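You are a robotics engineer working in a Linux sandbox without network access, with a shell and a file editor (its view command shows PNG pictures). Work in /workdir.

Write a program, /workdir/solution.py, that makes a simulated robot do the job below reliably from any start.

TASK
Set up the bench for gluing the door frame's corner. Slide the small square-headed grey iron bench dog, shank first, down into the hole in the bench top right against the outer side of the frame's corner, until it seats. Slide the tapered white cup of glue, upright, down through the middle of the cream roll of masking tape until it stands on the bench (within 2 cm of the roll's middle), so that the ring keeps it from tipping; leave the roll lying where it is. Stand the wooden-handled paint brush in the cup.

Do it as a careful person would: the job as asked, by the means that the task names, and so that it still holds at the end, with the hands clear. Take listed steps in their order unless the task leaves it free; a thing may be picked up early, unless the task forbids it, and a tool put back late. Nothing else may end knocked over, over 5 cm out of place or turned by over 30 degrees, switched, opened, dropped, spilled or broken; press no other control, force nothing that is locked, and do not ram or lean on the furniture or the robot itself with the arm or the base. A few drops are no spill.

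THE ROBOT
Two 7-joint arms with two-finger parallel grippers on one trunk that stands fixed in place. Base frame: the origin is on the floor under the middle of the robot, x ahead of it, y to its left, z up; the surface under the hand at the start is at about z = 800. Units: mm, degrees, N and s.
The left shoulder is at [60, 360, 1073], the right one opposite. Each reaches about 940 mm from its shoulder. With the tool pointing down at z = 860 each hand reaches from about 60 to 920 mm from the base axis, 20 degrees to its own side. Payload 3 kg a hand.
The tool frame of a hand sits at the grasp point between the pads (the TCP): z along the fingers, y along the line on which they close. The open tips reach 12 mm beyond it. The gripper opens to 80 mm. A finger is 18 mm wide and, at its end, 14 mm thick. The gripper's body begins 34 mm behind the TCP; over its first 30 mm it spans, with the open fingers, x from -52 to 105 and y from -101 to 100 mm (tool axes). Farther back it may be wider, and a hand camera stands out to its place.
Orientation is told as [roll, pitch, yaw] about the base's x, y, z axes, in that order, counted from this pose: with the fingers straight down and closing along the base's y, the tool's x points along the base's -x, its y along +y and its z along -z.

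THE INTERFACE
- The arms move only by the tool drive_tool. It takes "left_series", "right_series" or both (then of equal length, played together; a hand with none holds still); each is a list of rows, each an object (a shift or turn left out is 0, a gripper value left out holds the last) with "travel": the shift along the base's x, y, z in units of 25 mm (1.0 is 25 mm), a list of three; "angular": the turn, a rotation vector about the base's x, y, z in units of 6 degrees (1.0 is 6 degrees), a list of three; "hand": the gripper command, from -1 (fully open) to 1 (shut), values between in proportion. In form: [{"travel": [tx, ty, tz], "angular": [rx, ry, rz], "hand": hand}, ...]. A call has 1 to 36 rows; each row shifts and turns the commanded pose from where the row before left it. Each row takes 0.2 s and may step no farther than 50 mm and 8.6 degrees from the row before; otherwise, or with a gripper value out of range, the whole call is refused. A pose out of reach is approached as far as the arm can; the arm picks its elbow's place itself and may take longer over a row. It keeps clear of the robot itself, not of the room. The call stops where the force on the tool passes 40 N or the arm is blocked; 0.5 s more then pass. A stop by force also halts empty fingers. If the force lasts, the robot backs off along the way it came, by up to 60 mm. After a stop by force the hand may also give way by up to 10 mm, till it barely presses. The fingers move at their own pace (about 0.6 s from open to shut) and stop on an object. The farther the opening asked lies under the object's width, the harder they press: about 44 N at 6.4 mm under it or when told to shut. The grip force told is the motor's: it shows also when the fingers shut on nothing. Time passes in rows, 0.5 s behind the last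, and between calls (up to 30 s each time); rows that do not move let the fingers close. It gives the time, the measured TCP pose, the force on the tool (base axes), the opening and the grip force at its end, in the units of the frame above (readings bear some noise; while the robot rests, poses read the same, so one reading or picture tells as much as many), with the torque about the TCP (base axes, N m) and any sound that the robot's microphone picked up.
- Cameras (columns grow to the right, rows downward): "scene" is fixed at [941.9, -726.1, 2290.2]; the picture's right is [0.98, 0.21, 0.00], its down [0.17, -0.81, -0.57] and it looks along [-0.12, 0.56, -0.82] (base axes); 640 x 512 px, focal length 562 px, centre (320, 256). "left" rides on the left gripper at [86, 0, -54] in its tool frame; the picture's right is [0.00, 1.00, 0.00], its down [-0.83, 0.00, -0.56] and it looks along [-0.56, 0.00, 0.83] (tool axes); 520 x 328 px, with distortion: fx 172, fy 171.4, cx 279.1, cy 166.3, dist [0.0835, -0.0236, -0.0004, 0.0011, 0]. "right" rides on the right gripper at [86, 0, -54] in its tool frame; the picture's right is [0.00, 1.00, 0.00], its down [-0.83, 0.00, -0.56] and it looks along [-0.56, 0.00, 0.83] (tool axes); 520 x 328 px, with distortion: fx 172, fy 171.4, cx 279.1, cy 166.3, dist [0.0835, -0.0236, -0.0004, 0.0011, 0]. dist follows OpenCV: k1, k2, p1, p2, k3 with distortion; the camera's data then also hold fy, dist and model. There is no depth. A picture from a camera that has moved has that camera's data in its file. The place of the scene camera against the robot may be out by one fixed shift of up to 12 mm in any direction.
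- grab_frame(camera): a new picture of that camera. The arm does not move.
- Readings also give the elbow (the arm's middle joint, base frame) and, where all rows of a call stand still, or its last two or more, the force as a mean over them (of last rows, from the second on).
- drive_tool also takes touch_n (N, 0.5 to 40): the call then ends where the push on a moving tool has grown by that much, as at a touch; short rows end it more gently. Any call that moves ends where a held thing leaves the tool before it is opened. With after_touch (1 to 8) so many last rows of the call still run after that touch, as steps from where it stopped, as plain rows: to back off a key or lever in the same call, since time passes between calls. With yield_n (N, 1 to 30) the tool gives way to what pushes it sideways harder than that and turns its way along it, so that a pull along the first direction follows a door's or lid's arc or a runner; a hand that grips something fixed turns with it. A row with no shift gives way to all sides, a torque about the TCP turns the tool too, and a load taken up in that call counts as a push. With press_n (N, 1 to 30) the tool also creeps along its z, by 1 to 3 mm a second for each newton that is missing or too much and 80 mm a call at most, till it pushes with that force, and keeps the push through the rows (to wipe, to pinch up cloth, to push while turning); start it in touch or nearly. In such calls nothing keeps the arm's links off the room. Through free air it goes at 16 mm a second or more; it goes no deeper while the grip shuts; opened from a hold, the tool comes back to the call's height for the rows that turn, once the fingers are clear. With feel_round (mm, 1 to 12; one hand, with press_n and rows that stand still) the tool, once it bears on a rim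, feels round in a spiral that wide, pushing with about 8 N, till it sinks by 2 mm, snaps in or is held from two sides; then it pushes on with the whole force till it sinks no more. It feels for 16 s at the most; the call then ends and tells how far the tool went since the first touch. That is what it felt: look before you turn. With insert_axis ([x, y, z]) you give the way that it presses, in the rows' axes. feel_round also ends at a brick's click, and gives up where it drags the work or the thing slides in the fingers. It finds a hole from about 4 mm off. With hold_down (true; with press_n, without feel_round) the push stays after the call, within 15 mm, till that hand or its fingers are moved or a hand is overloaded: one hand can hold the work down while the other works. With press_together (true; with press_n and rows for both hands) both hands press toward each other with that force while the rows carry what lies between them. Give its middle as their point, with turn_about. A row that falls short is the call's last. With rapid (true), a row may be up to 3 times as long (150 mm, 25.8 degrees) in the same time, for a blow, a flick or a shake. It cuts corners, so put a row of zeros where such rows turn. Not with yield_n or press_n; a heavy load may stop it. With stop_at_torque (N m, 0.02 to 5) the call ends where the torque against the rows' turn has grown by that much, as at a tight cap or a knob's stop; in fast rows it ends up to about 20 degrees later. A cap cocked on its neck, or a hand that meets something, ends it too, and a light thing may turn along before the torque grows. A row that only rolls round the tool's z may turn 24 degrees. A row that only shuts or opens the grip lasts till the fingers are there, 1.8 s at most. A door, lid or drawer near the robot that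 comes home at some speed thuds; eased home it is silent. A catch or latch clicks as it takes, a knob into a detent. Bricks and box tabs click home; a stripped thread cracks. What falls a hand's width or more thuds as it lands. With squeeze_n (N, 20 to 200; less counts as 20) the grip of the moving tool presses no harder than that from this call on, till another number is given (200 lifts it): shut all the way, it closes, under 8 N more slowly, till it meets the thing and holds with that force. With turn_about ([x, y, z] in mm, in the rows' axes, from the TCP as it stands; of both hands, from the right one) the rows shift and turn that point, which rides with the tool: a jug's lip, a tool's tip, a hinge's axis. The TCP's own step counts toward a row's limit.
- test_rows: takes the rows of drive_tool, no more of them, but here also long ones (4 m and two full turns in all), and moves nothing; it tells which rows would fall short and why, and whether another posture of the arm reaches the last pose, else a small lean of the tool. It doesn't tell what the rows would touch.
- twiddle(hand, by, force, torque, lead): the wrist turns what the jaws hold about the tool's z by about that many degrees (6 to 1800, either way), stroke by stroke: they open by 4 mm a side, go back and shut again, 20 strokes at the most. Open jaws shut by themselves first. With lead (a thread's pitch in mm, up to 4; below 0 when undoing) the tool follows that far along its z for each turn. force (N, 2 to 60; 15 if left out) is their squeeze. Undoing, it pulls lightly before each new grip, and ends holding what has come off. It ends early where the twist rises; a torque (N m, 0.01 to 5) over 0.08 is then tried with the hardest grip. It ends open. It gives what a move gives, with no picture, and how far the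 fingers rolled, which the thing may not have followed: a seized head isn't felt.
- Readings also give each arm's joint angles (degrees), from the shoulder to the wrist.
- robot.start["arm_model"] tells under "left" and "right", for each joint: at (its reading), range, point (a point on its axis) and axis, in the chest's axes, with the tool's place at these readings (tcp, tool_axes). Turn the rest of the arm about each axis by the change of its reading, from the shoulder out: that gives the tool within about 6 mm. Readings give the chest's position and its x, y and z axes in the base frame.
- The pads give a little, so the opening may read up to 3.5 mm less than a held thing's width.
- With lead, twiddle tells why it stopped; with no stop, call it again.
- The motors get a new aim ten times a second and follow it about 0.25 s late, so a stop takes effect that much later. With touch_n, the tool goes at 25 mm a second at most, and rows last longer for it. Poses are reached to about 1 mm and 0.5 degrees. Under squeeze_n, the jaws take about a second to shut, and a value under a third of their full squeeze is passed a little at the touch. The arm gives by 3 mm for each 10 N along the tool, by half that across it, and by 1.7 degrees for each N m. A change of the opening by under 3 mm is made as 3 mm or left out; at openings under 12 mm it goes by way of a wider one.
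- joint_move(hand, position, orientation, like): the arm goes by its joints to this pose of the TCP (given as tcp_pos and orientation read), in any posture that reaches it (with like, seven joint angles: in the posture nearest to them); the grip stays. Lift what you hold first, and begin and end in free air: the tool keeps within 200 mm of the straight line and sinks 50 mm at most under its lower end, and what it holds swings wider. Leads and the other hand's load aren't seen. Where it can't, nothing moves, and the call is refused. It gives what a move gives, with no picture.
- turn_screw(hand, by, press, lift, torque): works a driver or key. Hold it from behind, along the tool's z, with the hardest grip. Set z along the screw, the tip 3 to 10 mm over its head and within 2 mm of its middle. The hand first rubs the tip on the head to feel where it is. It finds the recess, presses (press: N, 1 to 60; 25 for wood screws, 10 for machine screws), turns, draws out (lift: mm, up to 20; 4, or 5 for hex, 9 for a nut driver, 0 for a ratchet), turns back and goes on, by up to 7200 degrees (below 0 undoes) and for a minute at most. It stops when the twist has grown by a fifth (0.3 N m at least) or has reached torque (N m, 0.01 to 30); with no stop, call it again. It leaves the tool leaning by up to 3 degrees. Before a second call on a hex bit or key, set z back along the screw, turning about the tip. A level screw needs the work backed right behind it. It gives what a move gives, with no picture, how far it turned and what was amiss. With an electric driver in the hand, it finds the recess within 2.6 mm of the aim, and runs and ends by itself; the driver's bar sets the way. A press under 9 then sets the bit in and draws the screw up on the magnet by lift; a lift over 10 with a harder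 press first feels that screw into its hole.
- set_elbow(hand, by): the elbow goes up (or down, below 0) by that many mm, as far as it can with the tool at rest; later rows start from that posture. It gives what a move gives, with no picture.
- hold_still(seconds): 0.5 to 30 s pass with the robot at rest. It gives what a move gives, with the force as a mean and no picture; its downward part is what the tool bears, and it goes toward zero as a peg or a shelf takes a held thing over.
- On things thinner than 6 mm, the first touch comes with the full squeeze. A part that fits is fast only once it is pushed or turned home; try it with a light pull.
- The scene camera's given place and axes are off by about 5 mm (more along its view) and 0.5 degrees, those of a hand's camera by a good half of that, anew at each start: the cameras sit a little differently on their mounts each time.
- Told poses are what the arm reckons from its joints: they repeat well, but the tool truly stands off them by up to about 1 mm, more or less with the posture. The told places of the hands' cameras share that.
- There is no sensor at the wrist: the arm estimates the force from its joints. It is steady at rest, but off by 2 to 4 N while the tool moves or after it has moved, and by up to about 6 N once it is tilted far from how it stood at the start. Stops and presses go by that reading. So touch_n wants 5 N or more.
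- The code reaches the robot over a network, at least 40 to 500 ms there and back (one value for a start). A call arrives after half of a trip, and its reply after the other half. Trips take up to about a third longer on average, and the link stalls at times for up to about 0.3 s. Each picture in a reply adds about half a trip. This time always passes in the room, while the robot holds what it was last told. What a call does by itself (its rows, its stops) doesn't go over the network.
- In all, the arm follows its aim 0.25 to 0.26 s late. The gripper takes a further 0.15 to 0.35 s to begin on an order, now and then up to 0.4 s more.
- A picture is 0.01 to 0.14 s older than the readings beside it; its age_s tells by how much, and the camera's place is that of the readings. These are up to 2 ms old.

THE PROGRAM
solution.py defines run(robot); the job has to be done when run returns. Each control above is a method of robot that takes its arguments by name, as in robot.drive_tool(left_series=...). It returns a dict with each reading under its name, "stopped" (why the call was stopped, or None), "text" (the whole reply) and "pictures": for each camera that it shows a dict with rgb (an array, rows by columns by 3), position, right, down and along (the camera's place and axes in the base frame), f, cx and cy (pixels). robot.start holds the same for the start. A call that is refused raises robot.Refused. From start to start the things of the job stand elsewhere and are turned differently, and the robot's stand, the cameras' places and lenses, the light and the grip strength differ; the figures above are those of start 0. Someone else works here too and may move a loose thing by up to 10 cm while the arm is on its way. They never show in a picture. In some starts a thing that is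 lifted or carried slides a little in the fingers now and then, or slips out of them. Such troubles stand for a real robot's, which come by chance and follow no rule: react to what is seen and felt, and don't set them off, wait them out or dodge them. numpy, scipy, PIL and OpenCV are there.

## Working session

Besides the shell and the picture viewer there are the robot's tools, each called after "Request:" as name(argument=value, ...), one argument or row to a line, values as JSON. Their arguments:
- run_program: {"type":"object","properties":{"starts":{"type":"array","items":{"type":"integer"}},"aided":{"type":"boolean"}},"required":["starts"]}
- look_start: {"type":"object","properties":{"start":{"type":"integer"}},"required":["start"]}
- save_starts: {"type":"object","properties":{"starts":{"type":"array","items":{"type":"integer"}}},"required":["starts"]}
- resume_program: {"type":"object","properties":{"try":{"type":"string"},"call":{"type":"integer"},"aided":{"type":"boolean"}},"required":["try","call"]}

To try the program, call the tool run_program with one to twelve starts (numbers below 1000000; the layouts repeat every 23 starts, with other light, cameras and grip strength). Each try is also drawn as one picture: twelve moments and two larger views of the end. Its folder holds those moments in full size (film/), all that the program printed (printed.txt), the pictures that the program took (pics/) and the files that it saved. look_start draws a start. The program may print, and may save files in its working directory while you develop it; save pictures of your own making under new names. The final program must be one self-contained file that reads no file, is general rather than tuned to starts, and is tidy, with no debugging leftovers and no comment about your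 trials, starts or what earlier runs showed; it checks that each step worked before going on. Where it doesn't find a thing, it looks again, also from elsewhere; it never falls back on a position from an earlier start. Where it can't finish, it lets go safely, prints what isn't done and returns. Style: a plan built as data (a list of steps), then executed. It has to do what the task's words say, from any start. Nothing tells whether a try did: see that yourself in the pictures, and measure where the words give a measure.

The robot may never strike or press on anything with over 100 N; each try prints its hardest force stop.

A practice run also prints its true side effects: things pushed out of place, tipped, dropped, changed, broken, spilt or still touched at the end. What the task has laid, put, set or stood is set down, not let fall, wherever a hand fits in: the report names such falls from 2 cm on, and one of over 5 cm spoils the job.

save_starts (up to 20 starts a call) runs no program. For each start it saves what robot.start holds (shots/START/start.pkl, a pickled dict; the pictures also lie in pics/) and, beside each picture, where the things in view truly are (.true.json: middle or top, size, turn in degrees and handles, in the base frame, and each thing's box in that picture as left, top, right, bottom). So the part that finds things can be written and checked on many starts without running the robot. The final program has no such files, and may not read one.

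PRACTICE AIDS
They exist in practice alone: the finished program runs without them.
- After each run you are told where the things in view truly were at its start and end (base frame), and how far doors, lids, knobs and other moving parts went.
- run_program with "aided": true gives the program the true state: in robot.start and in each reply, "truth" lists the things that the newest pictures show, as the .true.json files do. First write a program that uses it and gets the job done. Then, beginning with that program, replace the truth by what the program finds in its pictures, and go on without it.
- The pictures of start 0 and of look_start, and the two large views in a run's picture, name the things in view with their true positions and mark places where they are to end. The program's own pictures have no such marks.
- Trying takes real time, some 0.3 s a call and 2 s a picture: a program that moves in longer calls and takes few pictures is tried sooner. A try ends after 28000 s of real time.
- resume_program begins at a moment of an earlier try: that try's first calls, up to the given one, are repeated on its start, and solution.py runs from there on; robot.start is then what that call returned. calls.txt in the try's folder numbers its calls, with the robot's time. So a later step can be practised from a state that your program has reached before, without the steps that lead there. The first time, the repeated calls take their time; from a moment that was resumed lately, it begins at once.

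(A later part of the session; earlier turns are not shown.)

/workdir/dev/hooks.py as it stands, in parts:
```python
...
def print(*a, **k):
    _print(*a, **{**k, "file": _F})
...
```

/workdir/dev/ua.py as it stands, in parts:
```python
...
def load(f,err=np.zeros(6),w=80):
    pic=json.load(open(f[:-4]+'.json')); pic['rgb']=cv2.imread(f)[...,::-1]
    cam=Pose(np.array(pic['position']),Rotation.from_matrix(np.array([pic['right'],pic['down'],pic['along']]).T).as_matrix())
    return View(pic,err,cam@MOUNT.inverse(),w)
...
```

Request:
run_program(
  starts=[218,219,220,221,222,223,224,225,226,227,228,229],
  aided=false,
)

```text
start 218: the program ran to its end; ended at 330 s after 186 calls; force stops 0; side effects: none; picture: runs/067_start218/film.png
truly, at the start (base frame, mm): iron bench dog middle [568.0, -264.0, 837.0], turned -64.0 degrees; dog hole top [598.0, -80.0, 760.0], turned -90.0 degrees; glue cup middle [337.0, 77.0, 838.0], turned -159.0 degrees; bench end top [1080.0, 550.0, 800.0], turned -90.0 degrees; paint brush middle [513.0, 287.0, 808.0], turned 146.0 degrees; masking tape middle [797.0, 220.0, 812.0], turned -90.0 degrees; tape measure middle [537.0, -440.0, 833.0], turned -90.0 degrees
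truly, at the end (base frame, mm): iron bench dog middle [597.0, -80.0, 797.0], turned -90.0 degrees; dog hole top [598.0, -80.0, 760.0], turned -90.0 degrees; glue cup middle [798.0, 221.0, 838.0], turned -161.0 degrees; bench end top [1080.0, 550.0, 800.0], turned -90.0 degrees; paint brush middle [772.0, 239.0, 908.0], turned -34.0 degrees; packing block middle [450.0, 700.0, 820.0], turned -90.0 degrees; packing block middle [300.0, 700.0, 820.0], turned -90.0 degrees; tape measure middle [537.0, -440.0, 833.0], turned -90.0 degrees
Done: the dog is seated, the cup stands in the roll and the brush in the cup.

start 219: the program ran to its end; ended at 542 s after 290 calls; force stops 0; side effects: none; picture: runs/067_start219/film.png
truly, at the start (base frame, mm): iron bench dog middle [504.0, -441.0, 837.0], turned 140.0 degrees; dog hole top [598.0, -180.0, 760.0], turned -90.0 degrees; glue cup middle [416.0, -33.0, 838.0], turned -162.0 degrees; bench end top [1080.0, 450.0, 800.0], turned -90.0 degrees; paint brush middle [418.0, 150.0, 808.0], turned 64.0 degrees; tape measure middle [537.0, -540.0, 833.0], turned -90.0 degrees
truly, at the end (base frame, mm): iron bench dog middle [598.0, -180.0, 797.0], turned -180.0 degrees; dog hole top [598.0, -180.0, 760.0], turned -90.0 degrees; glue cup middle [763.0, 387.0, 838.0], turned -158.0 degrees; bench end top [1080.0, 450.0, 800.0], turned -90.0 degrees; paint brush middle [756.0, 418.0, 908.0], turned -77.0 degrees; packing block middle [450.0, 600.0, 820.0], turned -90.0 degrees; packing block middle [300.0, 600.0, 820.0], turned -90.0 degrees; tape measure middle [537.0, -540.0, 833.0], turned -90.0 degrees
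seat the bench dog in the hole: the right hand was stopped in row 9 (right hand): the held thing left the tool; the commanded pose is now the measured one
stand the brush in the cup: the left hand was stopped in row 7 (left hand): the held thing left the tool; the commanded pose is now the measured one
stand the brush in the cup: the left hand was stopped in row 11 (left hand): the held thing left the tool; the commanded pose is now the measured one
Done: the dog is seated, the cup stands in the roll and the brush in the cup.

start 220: the program ran to its end; ended at 311 s after 186 calls; force stops 0; side effects: none; picture: runs/067_start220/film.png
truly, at the start (base frame, mm): iron bench dog middle [556.0, -254.0, 837.0], turned -153.0 degrees; dog hole top [598.0, -80.0, 760.0], turned -90.0 degrees; glue cup middle [345.0, 158.0, 838.0], turned -92.0 degrees; bench end top [1080.0, 550.0, 800.0], turned -90.0 degrees; paint brush middle [343.0, 407.0, 808.0], turned 124.0 degrees; masking tape middle [641.0, 475.0, 812.0], turned -90.0 degrees
truly, at the end (base frame, mm): iron bench dog middle [598.0, -80.0, 797.0], turned 180.0 degrees; dog hole top [598.0, -80.0, 760.0], turned -90.0 degrees; glue cup middle [642.0, 476.0, 838.0], turned -93.0 degrees; bench end top [1080.0, 550.0, 800.0], turned -90.0 degrees; paint brush middle [624.0, 502.0, 908.0], turned -55.0 degrees; packing block middle [450.0, 700.0, 820.0], turned -90.0 degrees; packing block middle [300.0, 700.0, 820.0], turned -90.0 degrees; tape measure middle [537.0, -440.0, 833.0], turned -90.0 degrees
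Done: the dog is seated, the cup stands in the roll and the brush in the cup.

start 221: the program ran to its end; ended at 341 s after 218 calls; force stops 0; side effects: none; picture: runs/067_start221/film.png
truly, at the start (base frame, mm): iron bench dog middle [533.0, -229.0, 837.0], turned -54.0 degrees; dog hole top [648.0, -30.0, 760.0], turned -90.0 degrees; glue cup middle [505.0, 170.0, 838.0], turned 73.0 degrees; bench end top [1130.0, 600.0, 800.0], turned -90.0 degrees; paint brush middle [483.0, 417.0, 808.0], turned 29.0 degrees; masking tape middle [856.0, 393.0, 812.0], turned -90.0 degrees; tape measure middle [587.0, -390.0, 833.0], turned -90.0 degrees; packing block middle [500.0, 750.0, 820.0], turned -90.0 degrees
truly, at the end (base frame, mm): iron bench dog middle [647.0, -31.0, 797.0], turned -90.0 degrees; glue cup middle [855.0, 392.0, 838.0], turned 73.0 degrees; bench end top [1130.0, 600.0, 800.0], turned -90.0 degrees; paint brush middle [833.0, 415.0, 908.0], turned -46.0 degrees; packing block middle [350.0, 750.0, 820.0], turned -90.0 degrees; packing block middle [500.0, 750.0, 820.0], turned -90.0 degrees; tape measure middle [587.0, -390.0, 833.0], turned -90.0 degrees
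stand the brush in the cup: the brush is not between the fingers
Done: the dog is seated, the cup stands in the roll and the brush in the cup.

start 222: the program ran to its end; ended at 326 s after 185 calls; force stops 0; side effects: none; picture: runs/067_start222/film.png
truly, at the start (base frame, mm): iron bench dog middle [535.0, -256.0, 837.0], turned 30.0 degrees; dog hole top [648.0, -130.0, 760.0], turned -90.0 degrees; glue cup middle [387.0, 96.0, 838.0], turned 97.0 degrees; bench end top [1130.0, 500.0, 800.0], turned -90.0 degrees; paint brush middle [606.0, 337.0, 808.0], turned -82.0 degrees; packing block middle [500.0, 650.0, 820.0], turned -90.0 degrees; masking tape middle [809.0, 423.0, 812.0], turned -90.0 degrees
truly, at the end (base frame, mm): iron bench dog middle [648.0, -130.0, 797.0], turned 0.0 degrees; dog hole top [648.0, -130.0, 760.0], turned -90.0 degrees; glue cup middle [811.0, 422.0, 838.0], turned 96.0 degrees; bench end top [1130.0, 500.0, 800.0], turned -90.0 degrees; paint brush middle [800.0, 392.0, 908.0], turned 70.0 degrees; packing block middle [350.0, 650.0, 820.0], turned -90.0 degrees; packing block middle [500.0, 650.0, 820.0], turned -90.0 degrees; tape measure middle [587.0, -490.0, 833.0], turned -90.0 degrees
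Done: the dog is seated, the cup stands in the roll and the brush in the cup.

start 223: the program ran to its end; ended at 413 s after 216 calls; force stops 0; side effects: none; picture: runs/067_start223/film.png
truly, at the start (base frame, mm): iron bench dog middle [469.0, -231.0, 837.0], turned -45.0 degrees; dog hole top [598.0, -80.0, 760.0], turned -90.0 degrees; glue cup middle [550.0, 154.0, 838.0], turned -68.0 degrees; bench end top [1080.0, 550.0, 800.0], turned -90.0 degrees; paint brush middle [480.0, 447.0, 808.0], turned 116.0 degrees; masking tape middle [693.0, 303.0, 812.0], turned -90.0 degrees; tape measure middle [537.0, -440.0, 833.0], turned -90.0 degrees
truly, at the end (base frame, mm): iron bench dog middle [597.0, -80.0, 797.0], turned -90.0 degrees; dog hole top [598.0, -80.0, 760.0], turned -90.0 degrees; glue cup middle [696.0, 303.0, 838.0], turned -68.0 degrees; bench end top [1080.0, 550.0, 800.0], turned -90.0 degrees; paint brush middle [683.0, 332.0, 908.0], turned -65.0 degrees; packing block middle [450.0, 700.0, 820.0], turned -90.0 degrees; packing block middle [300.0, 700.0, 820.0], turned -90.0 degrees; tape measure middle [537.0, -440.0, 833.0], turned -90.0 degrees
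stand the brush in the cup: the left hand was stopped in row 4 (left hand): the held thing left the tool; the commanded pose is now the measured one
Done: the dog is seated, the cup stands in the roll and the brush in the cup.

start 224: the program ran to its end; ended at 318 s after 184 calls; force stops 0; side effects: none; picture: runs/067_start224/film.png
truly, at the start (base frame, mm): iron bench dog middle [526.0, -299.0, 837.0], turned 176.0 degrees; dog hole top [648.0, -130.0, 760.0], turned -90.0 degrees; glue cup middle [573.0, 83.0, 838.0], turned 128.0 degrees; bench end top [1130.0, 500.0, 800.0], turned -90.0 degrees; paint brush middle [611.0, 279.0, 808.0], turned 85.0 degrees; masking tape middle [728.0, 313.0, 812.0], turned -90.0 degrees; tape measure middle [587.0, -490.0, 833.0], turned -90.0 degrees
truly, at the end (base frame, mm): iron bench dog middle [648.0, -130.0, 797.0], turned -179.0 degrees; dog hole top [648.0, -130.0, 760.0], turned -90.0 degrees; glue cup middle [729.0, 313.0, 838.0], turned 129.0 degrees; bench end top [1130.0, 500.0, 800.0], turned -90.0 degrees; paint brush middle [732.0, 345.0, 908.0], turned -97.0 degrees; packing block middle [350.0, 650.0, 820.0], turned -90.0 degrees; packing block middle [500.0, 650.0, 820.0], turned -90.0 degrees; tape measure middle [587.0, -490.0, 833.0], turned -90.0 degrees
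Done: the dog is seated, the cup stands in the roll and the brush in the cup.

start 225: the program ran to its end; ended at 475 s after 290 calls; force stops 0; side effects: none; picture: runs/067_start225/film.png
truly, at the start (base frame, mm): iron bench dog middle [473.0, -425.0, 837.0], turned -173.0 degrees; dog hole top [598.0, -80.0, 760.0], turned -90.0 degrees; glue cup middle [479.0, 77.0, 838.0], turned 21.0 degrees; bench end top [1080.0, 550.0, 800.0], turned -90.0 degrees; paint brush middle [679.0, 309.0, 808.0], turned 66.0 degrees; tape measure middle [537.0, -440.0, 833.0], turned -90.0 degrees
truly, at the end (base frame, mm): iron bench dog middle [599.0, -82.0, 797.0], turned 0.0 degrees; dog hole top [598.0, -80.0, 760.0], turned -90.0 degrees; glue cup middle [882.0, 262.0, 838.0], turned 23.0 degrees; bench end top [1080.0, 550.0, 800.0], turned -90.0 degrees; paint brush middle [863.0, 287.0, 908.0], turned -54.0 degrees; packing block middle [450.0, 700.0, 820.0], turned -90.0 degrees; packing block middle [300.0, 700.0, 820.0], turned -90.0 degrees; tape measure middle [537.0, -440.0, 833.0], turned -90.0 degrees
seat the bench dog in the hole: the right hand was stopped in row 30 (right hand): the held thing left the tool; the commanded pose is now the measured one
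seat the bench dog in the hole: the bench dog has moved
Done: the dog is seated, the cup stands in the roll and the brush in the cup.

start 226: the program ran to its end; ended at 364 s after 184 calls; force stops 0; side effects: none; picture: runs/067_start226/film.png
truly, at the start (base frame, mm): iron bench dog middle [550.0, -182.0, 837.0], turned 177.0 degrees; dog hole top [598.0, -80.0, 760.0], turned -90.0 degrees; glue cup middle [445.0, -107.0, 838.0], turned 21.0 degrees; bench end top [1080.0, 550.0, 800.0], turned -90.0 degrees; paint brush middle [583.0, 465.0, 808.0], turned 79.0 degrees; masking tape middle [670.0, 224.0, 812.0], turned -90.0 degrees; tape measure middle [537.0, -440.0, 833.0], turned -90.0 degrees
truly, at the end (base frame, mm): iron bench dog middle [598.0, -80.0, 797.0], turned 180.0 degrees; dog hole top [598.0, -80.0, 760.0], turned -90.0 degrees; glue cup middle [670.0, 224.0, 838.0], turned 19.0 degrees; bench end top [1080.0, 550.0, 800.0], turned -90.0 degrees; paint brush middle [677.0, 256.0, 908.0], turned -103.0 degrees; packing block middle [450.0, 700.0, 820.0], turned -90.0 degrees; packing block middle [300.0, 700.0, 820.0], turned -90.0 degrees; tape measure middle [537.0, -440.0, 833.0], turned -90.0 degrees
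Done: the dog is seated, the cup stands in the roll and the brush in the cup.

start 227: the program ran to its end; ended at 384 s after 210 calls; force stops 0; side effects: none; picture: runs/067_start227/film.png
truly, at the start (base frame, mm): iron bench dog middle [491.0, -450.0, 837.0], turned -99.0 degrees; dog hole top [598.0, -80.0, 760.0], turned -90.0 degrees; glue cup middle [369.0, 165.0, 838.0], turned 86.0 degrees; bench end top [1080.0, 550.0, 800.0], turned -90.0 degrees; paint brush middle [522.0, 442.0, 808.0], turned -29.0 degrees; masking tape middle [745.0, 277.0, 812.0], turned -90.0 degrees
truly, at the end (base frame, mm): iron bench dog middle [598.0, -81.0, 797.0], turned -90.0 degrees; dog hole top [598.0, -80.0, 760.0], turned -90.0 degrees; glue cup middle [749.0, 277.0, 838.0], turned 87.0 degrees; bench end top [1080.0, 550.0, 800.0], turned -90.0 degrees; paint brush middle [735.0, 249.0, 908.0], turned 64.0 degrees; packing block middle [450.0, 700.0, 820.0], turned -90.0 degrees; packing block middle [300.0, 700.0, 820.0], turned -90.0 degrees; tape measure middle [537.0, -440.0, 833.0], turned -90.0 degrees
Done: the dog is seated, the cup stands in the roll and the brush in the cup.

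start 228: the program ran to its end; ended at 343 s after 191 calls; force stops 0; side effects: none; picture: runs/067_start228/film.png
truly, at the start (base frame, mm): iron bench dog middle [463.0, -179.0, 837.0], turned -3.0 degrees; dog hole top [598.0, -80.0, 760.0], turned -90.0 degrees; glue cup middle [413.0, 278.0, 838.0], turned 66.0 degrees; bench end top [1080.0, 550.0, 800.0], turned -90.0 degrees; paint brush middle [509.0, 450.0, 808.0], turned -120.0 degrees; packing block middle [450.0, 700.0, 820.0], turned -90.0 degrees
truly, at the end (base frame, mm): iron bench dog middle [598.0, -79.0, 797.0], turned 0.0 degrees; dog hole top [598.0, -80.0, 760.0], turned -90.0 degrees; glue cup middle [803.0, 204.0, 838.0], turned 97.0 degrees; bench end top [1080.0, 550.0, 800.0], turned -90.0 degrees; paint brush middle [802.0, 236.0, 908.0], turned -89.0 degrees; packing block middle [450.0, 700.0, 820.0], turned -90.0 degrees; packing block middle [300.0, 700.0, 820.0], turned -90.0 degrees; tape measure middle [537.0, -440.0, 833.0], turned -90.0 degrees
Done: the dog is seated, the cup stands in the roll and the brush in the cup.

start 229: the program ran to its end; ended at 588 s after 370 calls; force stops 0; side effects: none; picture: runs/067_start229/film.png
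truly, at the start (base frame, mm): iron bench dog middle [567.0, -391.0, 837.0], turned 83.0 degrees; dog hole top [598.0, -180.0, 760.0], turned -90.0 degrees; glue cup middle [723.0, 125.0, 838.0], turned 121.0 degrees; bench end top [1080.0, 450.0, 800.0], turned -90.0 degrees; paint brush middle [281.0, 110.0, 808.0], turned -55.0 degrees; masking tape middle [677.0, 393.0, 812.0], turned -90.0 degrees; tape measure middle [537.0, -540.0, 833.0], turned -90.0 degrees; brush water pot middle [890.0, 420.0, 847.0], turned -90.0 degrees
truly, at the end (base frame, mm): iron bench dog middle [597.0, -179.0, 797.0], turned 90.0 degrees; dog hole top [598.0, -180.0, 760.0], turned -90.0 degrees; glue cup middle [678.0, 393.0, 838.0], turned 121.0 degrees; bench end top [1080.0, 450.0, 800.0], turned -90.0 degrees; paint brush middle [681.0, 361.0, 908.0], turned 96.0 degrees; packing block middle [450.0, 600.0, 820.0], turned -90.0 degrees; packing block middle [300.0, 600.0, 820.0], turned -90.0 degrees; tape measure middle [537.0, -540.0, 833.0], turned -90.0 degrees
seat the bench dog in the hole: the right hand was stopped in row 16 (right hand): the held thing left the tool; the commanded pose is now the measured one
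stand the brush in the cup: the hand met something on its way down to the brush
Done: the dog is seated, the cup stands in the roll and the brush in the cup.
```

```bash
cd /workdir && grep -n -i -E "stop|force" runs/066_start212/calls.txt | cut -c1-220 | head -20; sed -n 145,175p runs/066_start212/calls.txt | cut -c1-200; ls runs/066_start212/pics | grep png | tr '\n' ' '; cat dev/pv.py | head -30
```

```text
145 246.5 s drive_tool
146 247.8 s drive_tool
147 249.1 s hold_still
148 249.3 s grab_frame
149 250.4 s drive_tool
150 254.2 s drive_tool
151 255.5 s drive_tool
152 257.0 s drive_tool
153 258.6 s drive_tool
154 260.8 s joint_move
155 262.1 s drive_tool
156 263.3 s hold_still
157 263.6 s grab_frame
158 265.4 s drive_tool
159 266.6 s hold_still
160 266.8 s grab_frame
161 268.1 s drive_tool
162 270.1 s joint_move
163 271.4 s drive_tool
164 272.6 s hold_still
165 272.8 s grab_frame
166 274.5 s drive_tool
167 275.7 s hold_still
168 275.9 s grab_frame
169 278.5 s drive_tool
170 279.7 s hold_still
171 279.9 s grab_frame
172 282.9 s drive_tool
173 283.8 s drive_tool
174 285.1 s hold_still
175 285.3 s grab_frame
000_left.png 000_right.png 000_scene.png 005_right.png 011_right.png 017_right.png 023_right.png 033_left.png 040_left.png 046_left.png 052_left.png 056_left.png 060_left.png 070_right.png 073_right.png 079_right.png 083_right.png 088_right.png 106_right.png 112_right.png 121_left.png 124_left.png 130_left.png 133_left.png 138_left.png 143_left.png 148_left.png 157_left.png 160_left.png 166_left.png 169_left.png 176_left.png 186_left.png 189_left.png 194_left.png 198_left.png 201_left.png 205_left.png 211_left.png 215_left.png 224_left.png 226_left.png 228_left.png 236_left.png 239_left.png 241_left.png 243_left.png 245_left.png import cv2, numpy as np, sys, glob
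ims=[]
for a in sys.argv[1:]:
    if 'start' in a: run=a; continue
    im=cv2.imread(glob.glob(f'/workdir/runs/{run}/pics/{int(a):03d}_*.png')[0]); cv2.putText(im,run[4:]+' '+a,(5,20),0,0.6,(0,255,255),2); ims.append(im)
while len(ims)%3: ims.append(ims[0]*0)
cv2.imwrite('/workdir/dev/a.png',np.vstack([np.hstack(ims[i:i+3]) for i in range(0,len(ims),3)]))
```

```bash
cd /workdir && L=$(ls runs/066_start213/pics | grep right.png | tail -1 | cut -c1-3); python3 dev/pv.py 066_start212 160 166 169 176 186 189 194 198 066_start213 $L; python3 - <<'E'
import json
for n in (169,176,186,194,198):
    d=json.load(open(f'/workdir/runs/066_start212/pics/{n}_left.json')); print(n,d.get('position'))
E
```

```text
169 [350.5, 400.1, 1041.3]
176 [440.0, 368.6, 959.4]
186 [556.9, 168.3, 1028.7]
194 [349.9, 290.4, 1041.2]
198 [376.6, 304.3, 1042.1]
```

View /workdir/dev/a.png

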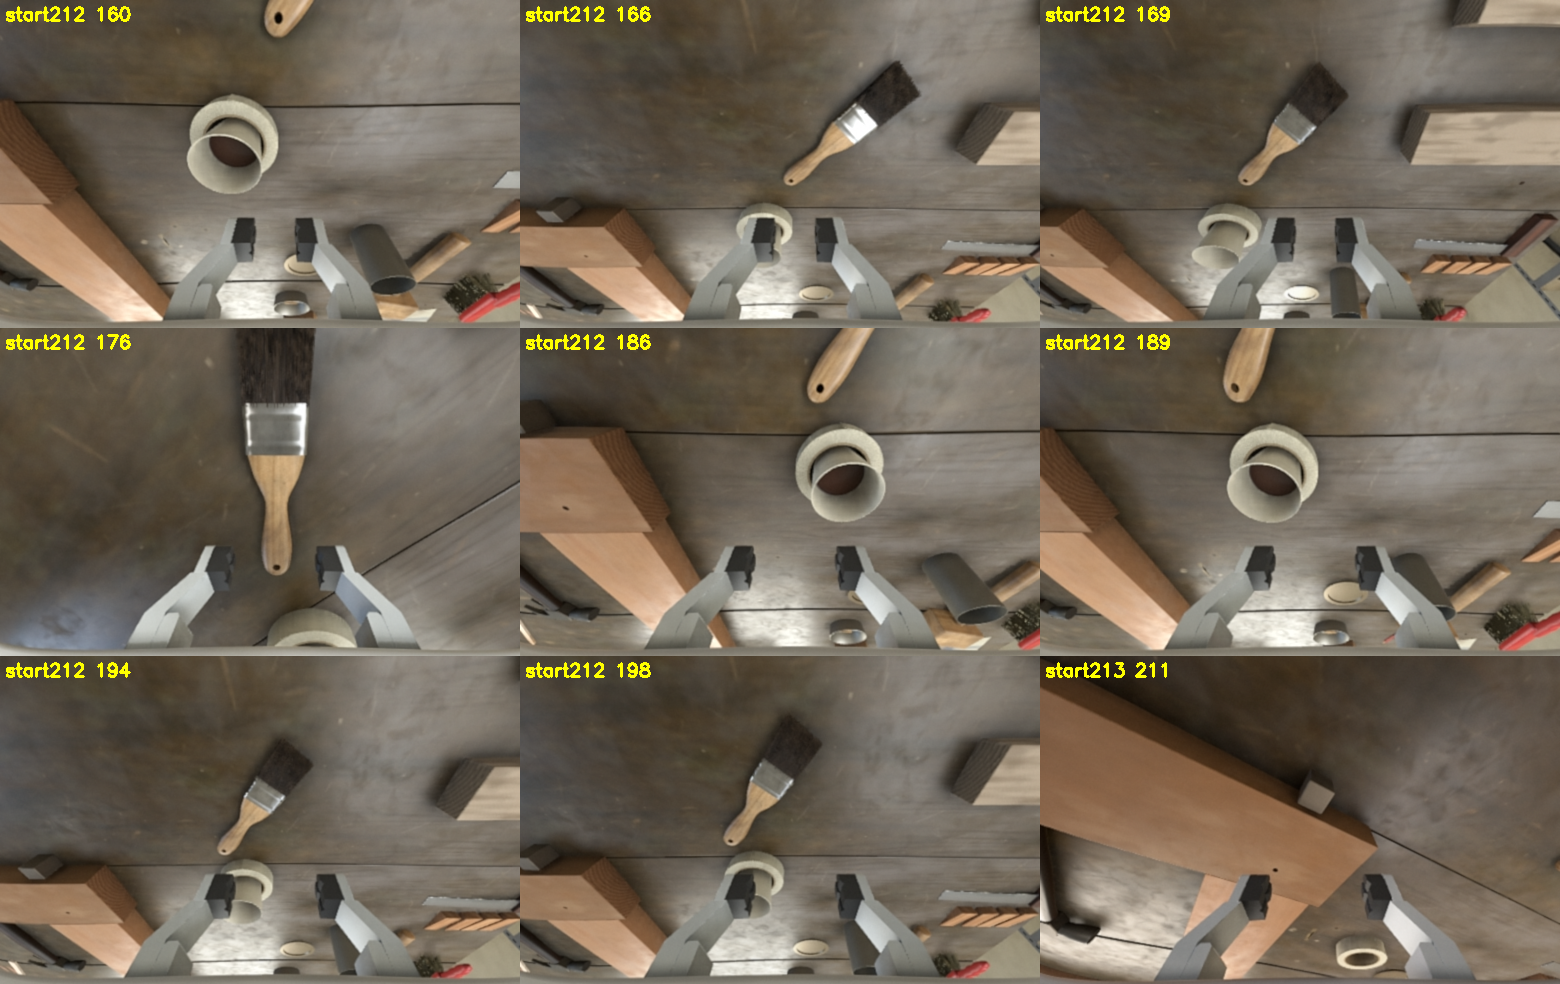

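```bash
cd /workdir && grep -h -o -E "the hand met something on its way down to the [a-z ]+|the [a-z ]+ is not between the fingers|the [a-z ]+ has moved|the [a-z ]+ met something on its way down|no longer below the cup" runs/*/printed.txt | sort | uniq -c; grep -l "down to the cup" runs/*/printed.txt; echo; grep -c "left the tool" runs/06[4-7]_*/printed.txt | grep -v ":0"
```

```text
      8 the bench dog has moved
     22 the bench dog is not between the fingers
     12 the brush has moved
      6 the brush is not between the fingers
      1 the brush met something on its way down
      1 the cup has moved
      8 the cup is not between the fingers
      2 the hand met something on its way down to the bench dog
     11 the hand met something on its way down to the brush

runs/064_start186/printed.txt:4
runs/064_start188/printed.txt:2
runs/065_start202/printed.txt:1
runs/065_start204/printed.txt:2
runs/066_start213/printed.txt:4
runs/066_start214/printed.txt:1
runs/066_start215/printed.txt:1
runs/067_start219/printed.txt:3
runs/067_start223/printed.txt:1
runs/067_start225/printed.txt:1
runs/067_start229/printed.txt:1
```

```bash
cd /workdir && ls -d runs/*_start92; for d in runs/*_start92; do echo "== $d"; tail -12 $d/printed.txt | cut -c1-200; done; cmp solution.py runs/067_start229/solution.py && echo "solution.py is the version last run"; grep -n -E "open\(|truth|pickle|imwrite|imread" solution.py; grep -h -c "met something" runs/06[4-7]_*/printed.txt | paste -sd+ | bc; grep -h "left the tool" runs/06[4-7]_*/printed.txt | cut -d: -f1 | sort | uniq -c
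```

```text
runs/041_start92
== runs/041_start92
seat the bench dog in the hole: the right hand was stopped in row 4 (right hand): the held thing left the tool; the commanded pose is now the measured one
seat the bench dog in the hole: the right hand was stopped in row 5 (right hand): the held thing left the tool; the commanded pose is now the measured one
seat the bench dog in the hole: the right hand was stopped in row 6 (right hand): the held thing left the tool; the commanded pose is now the measured one
seat the bench dog in the hole: the bench dog has moved
stand the brush in the cup: the brush is nowhere to be seen
Not done: stand the brush in the cup.
solution.py is the version last run
     12 seat the bench dog in the hole
      9 stand the brush in the cupbash: bc: command not found
```

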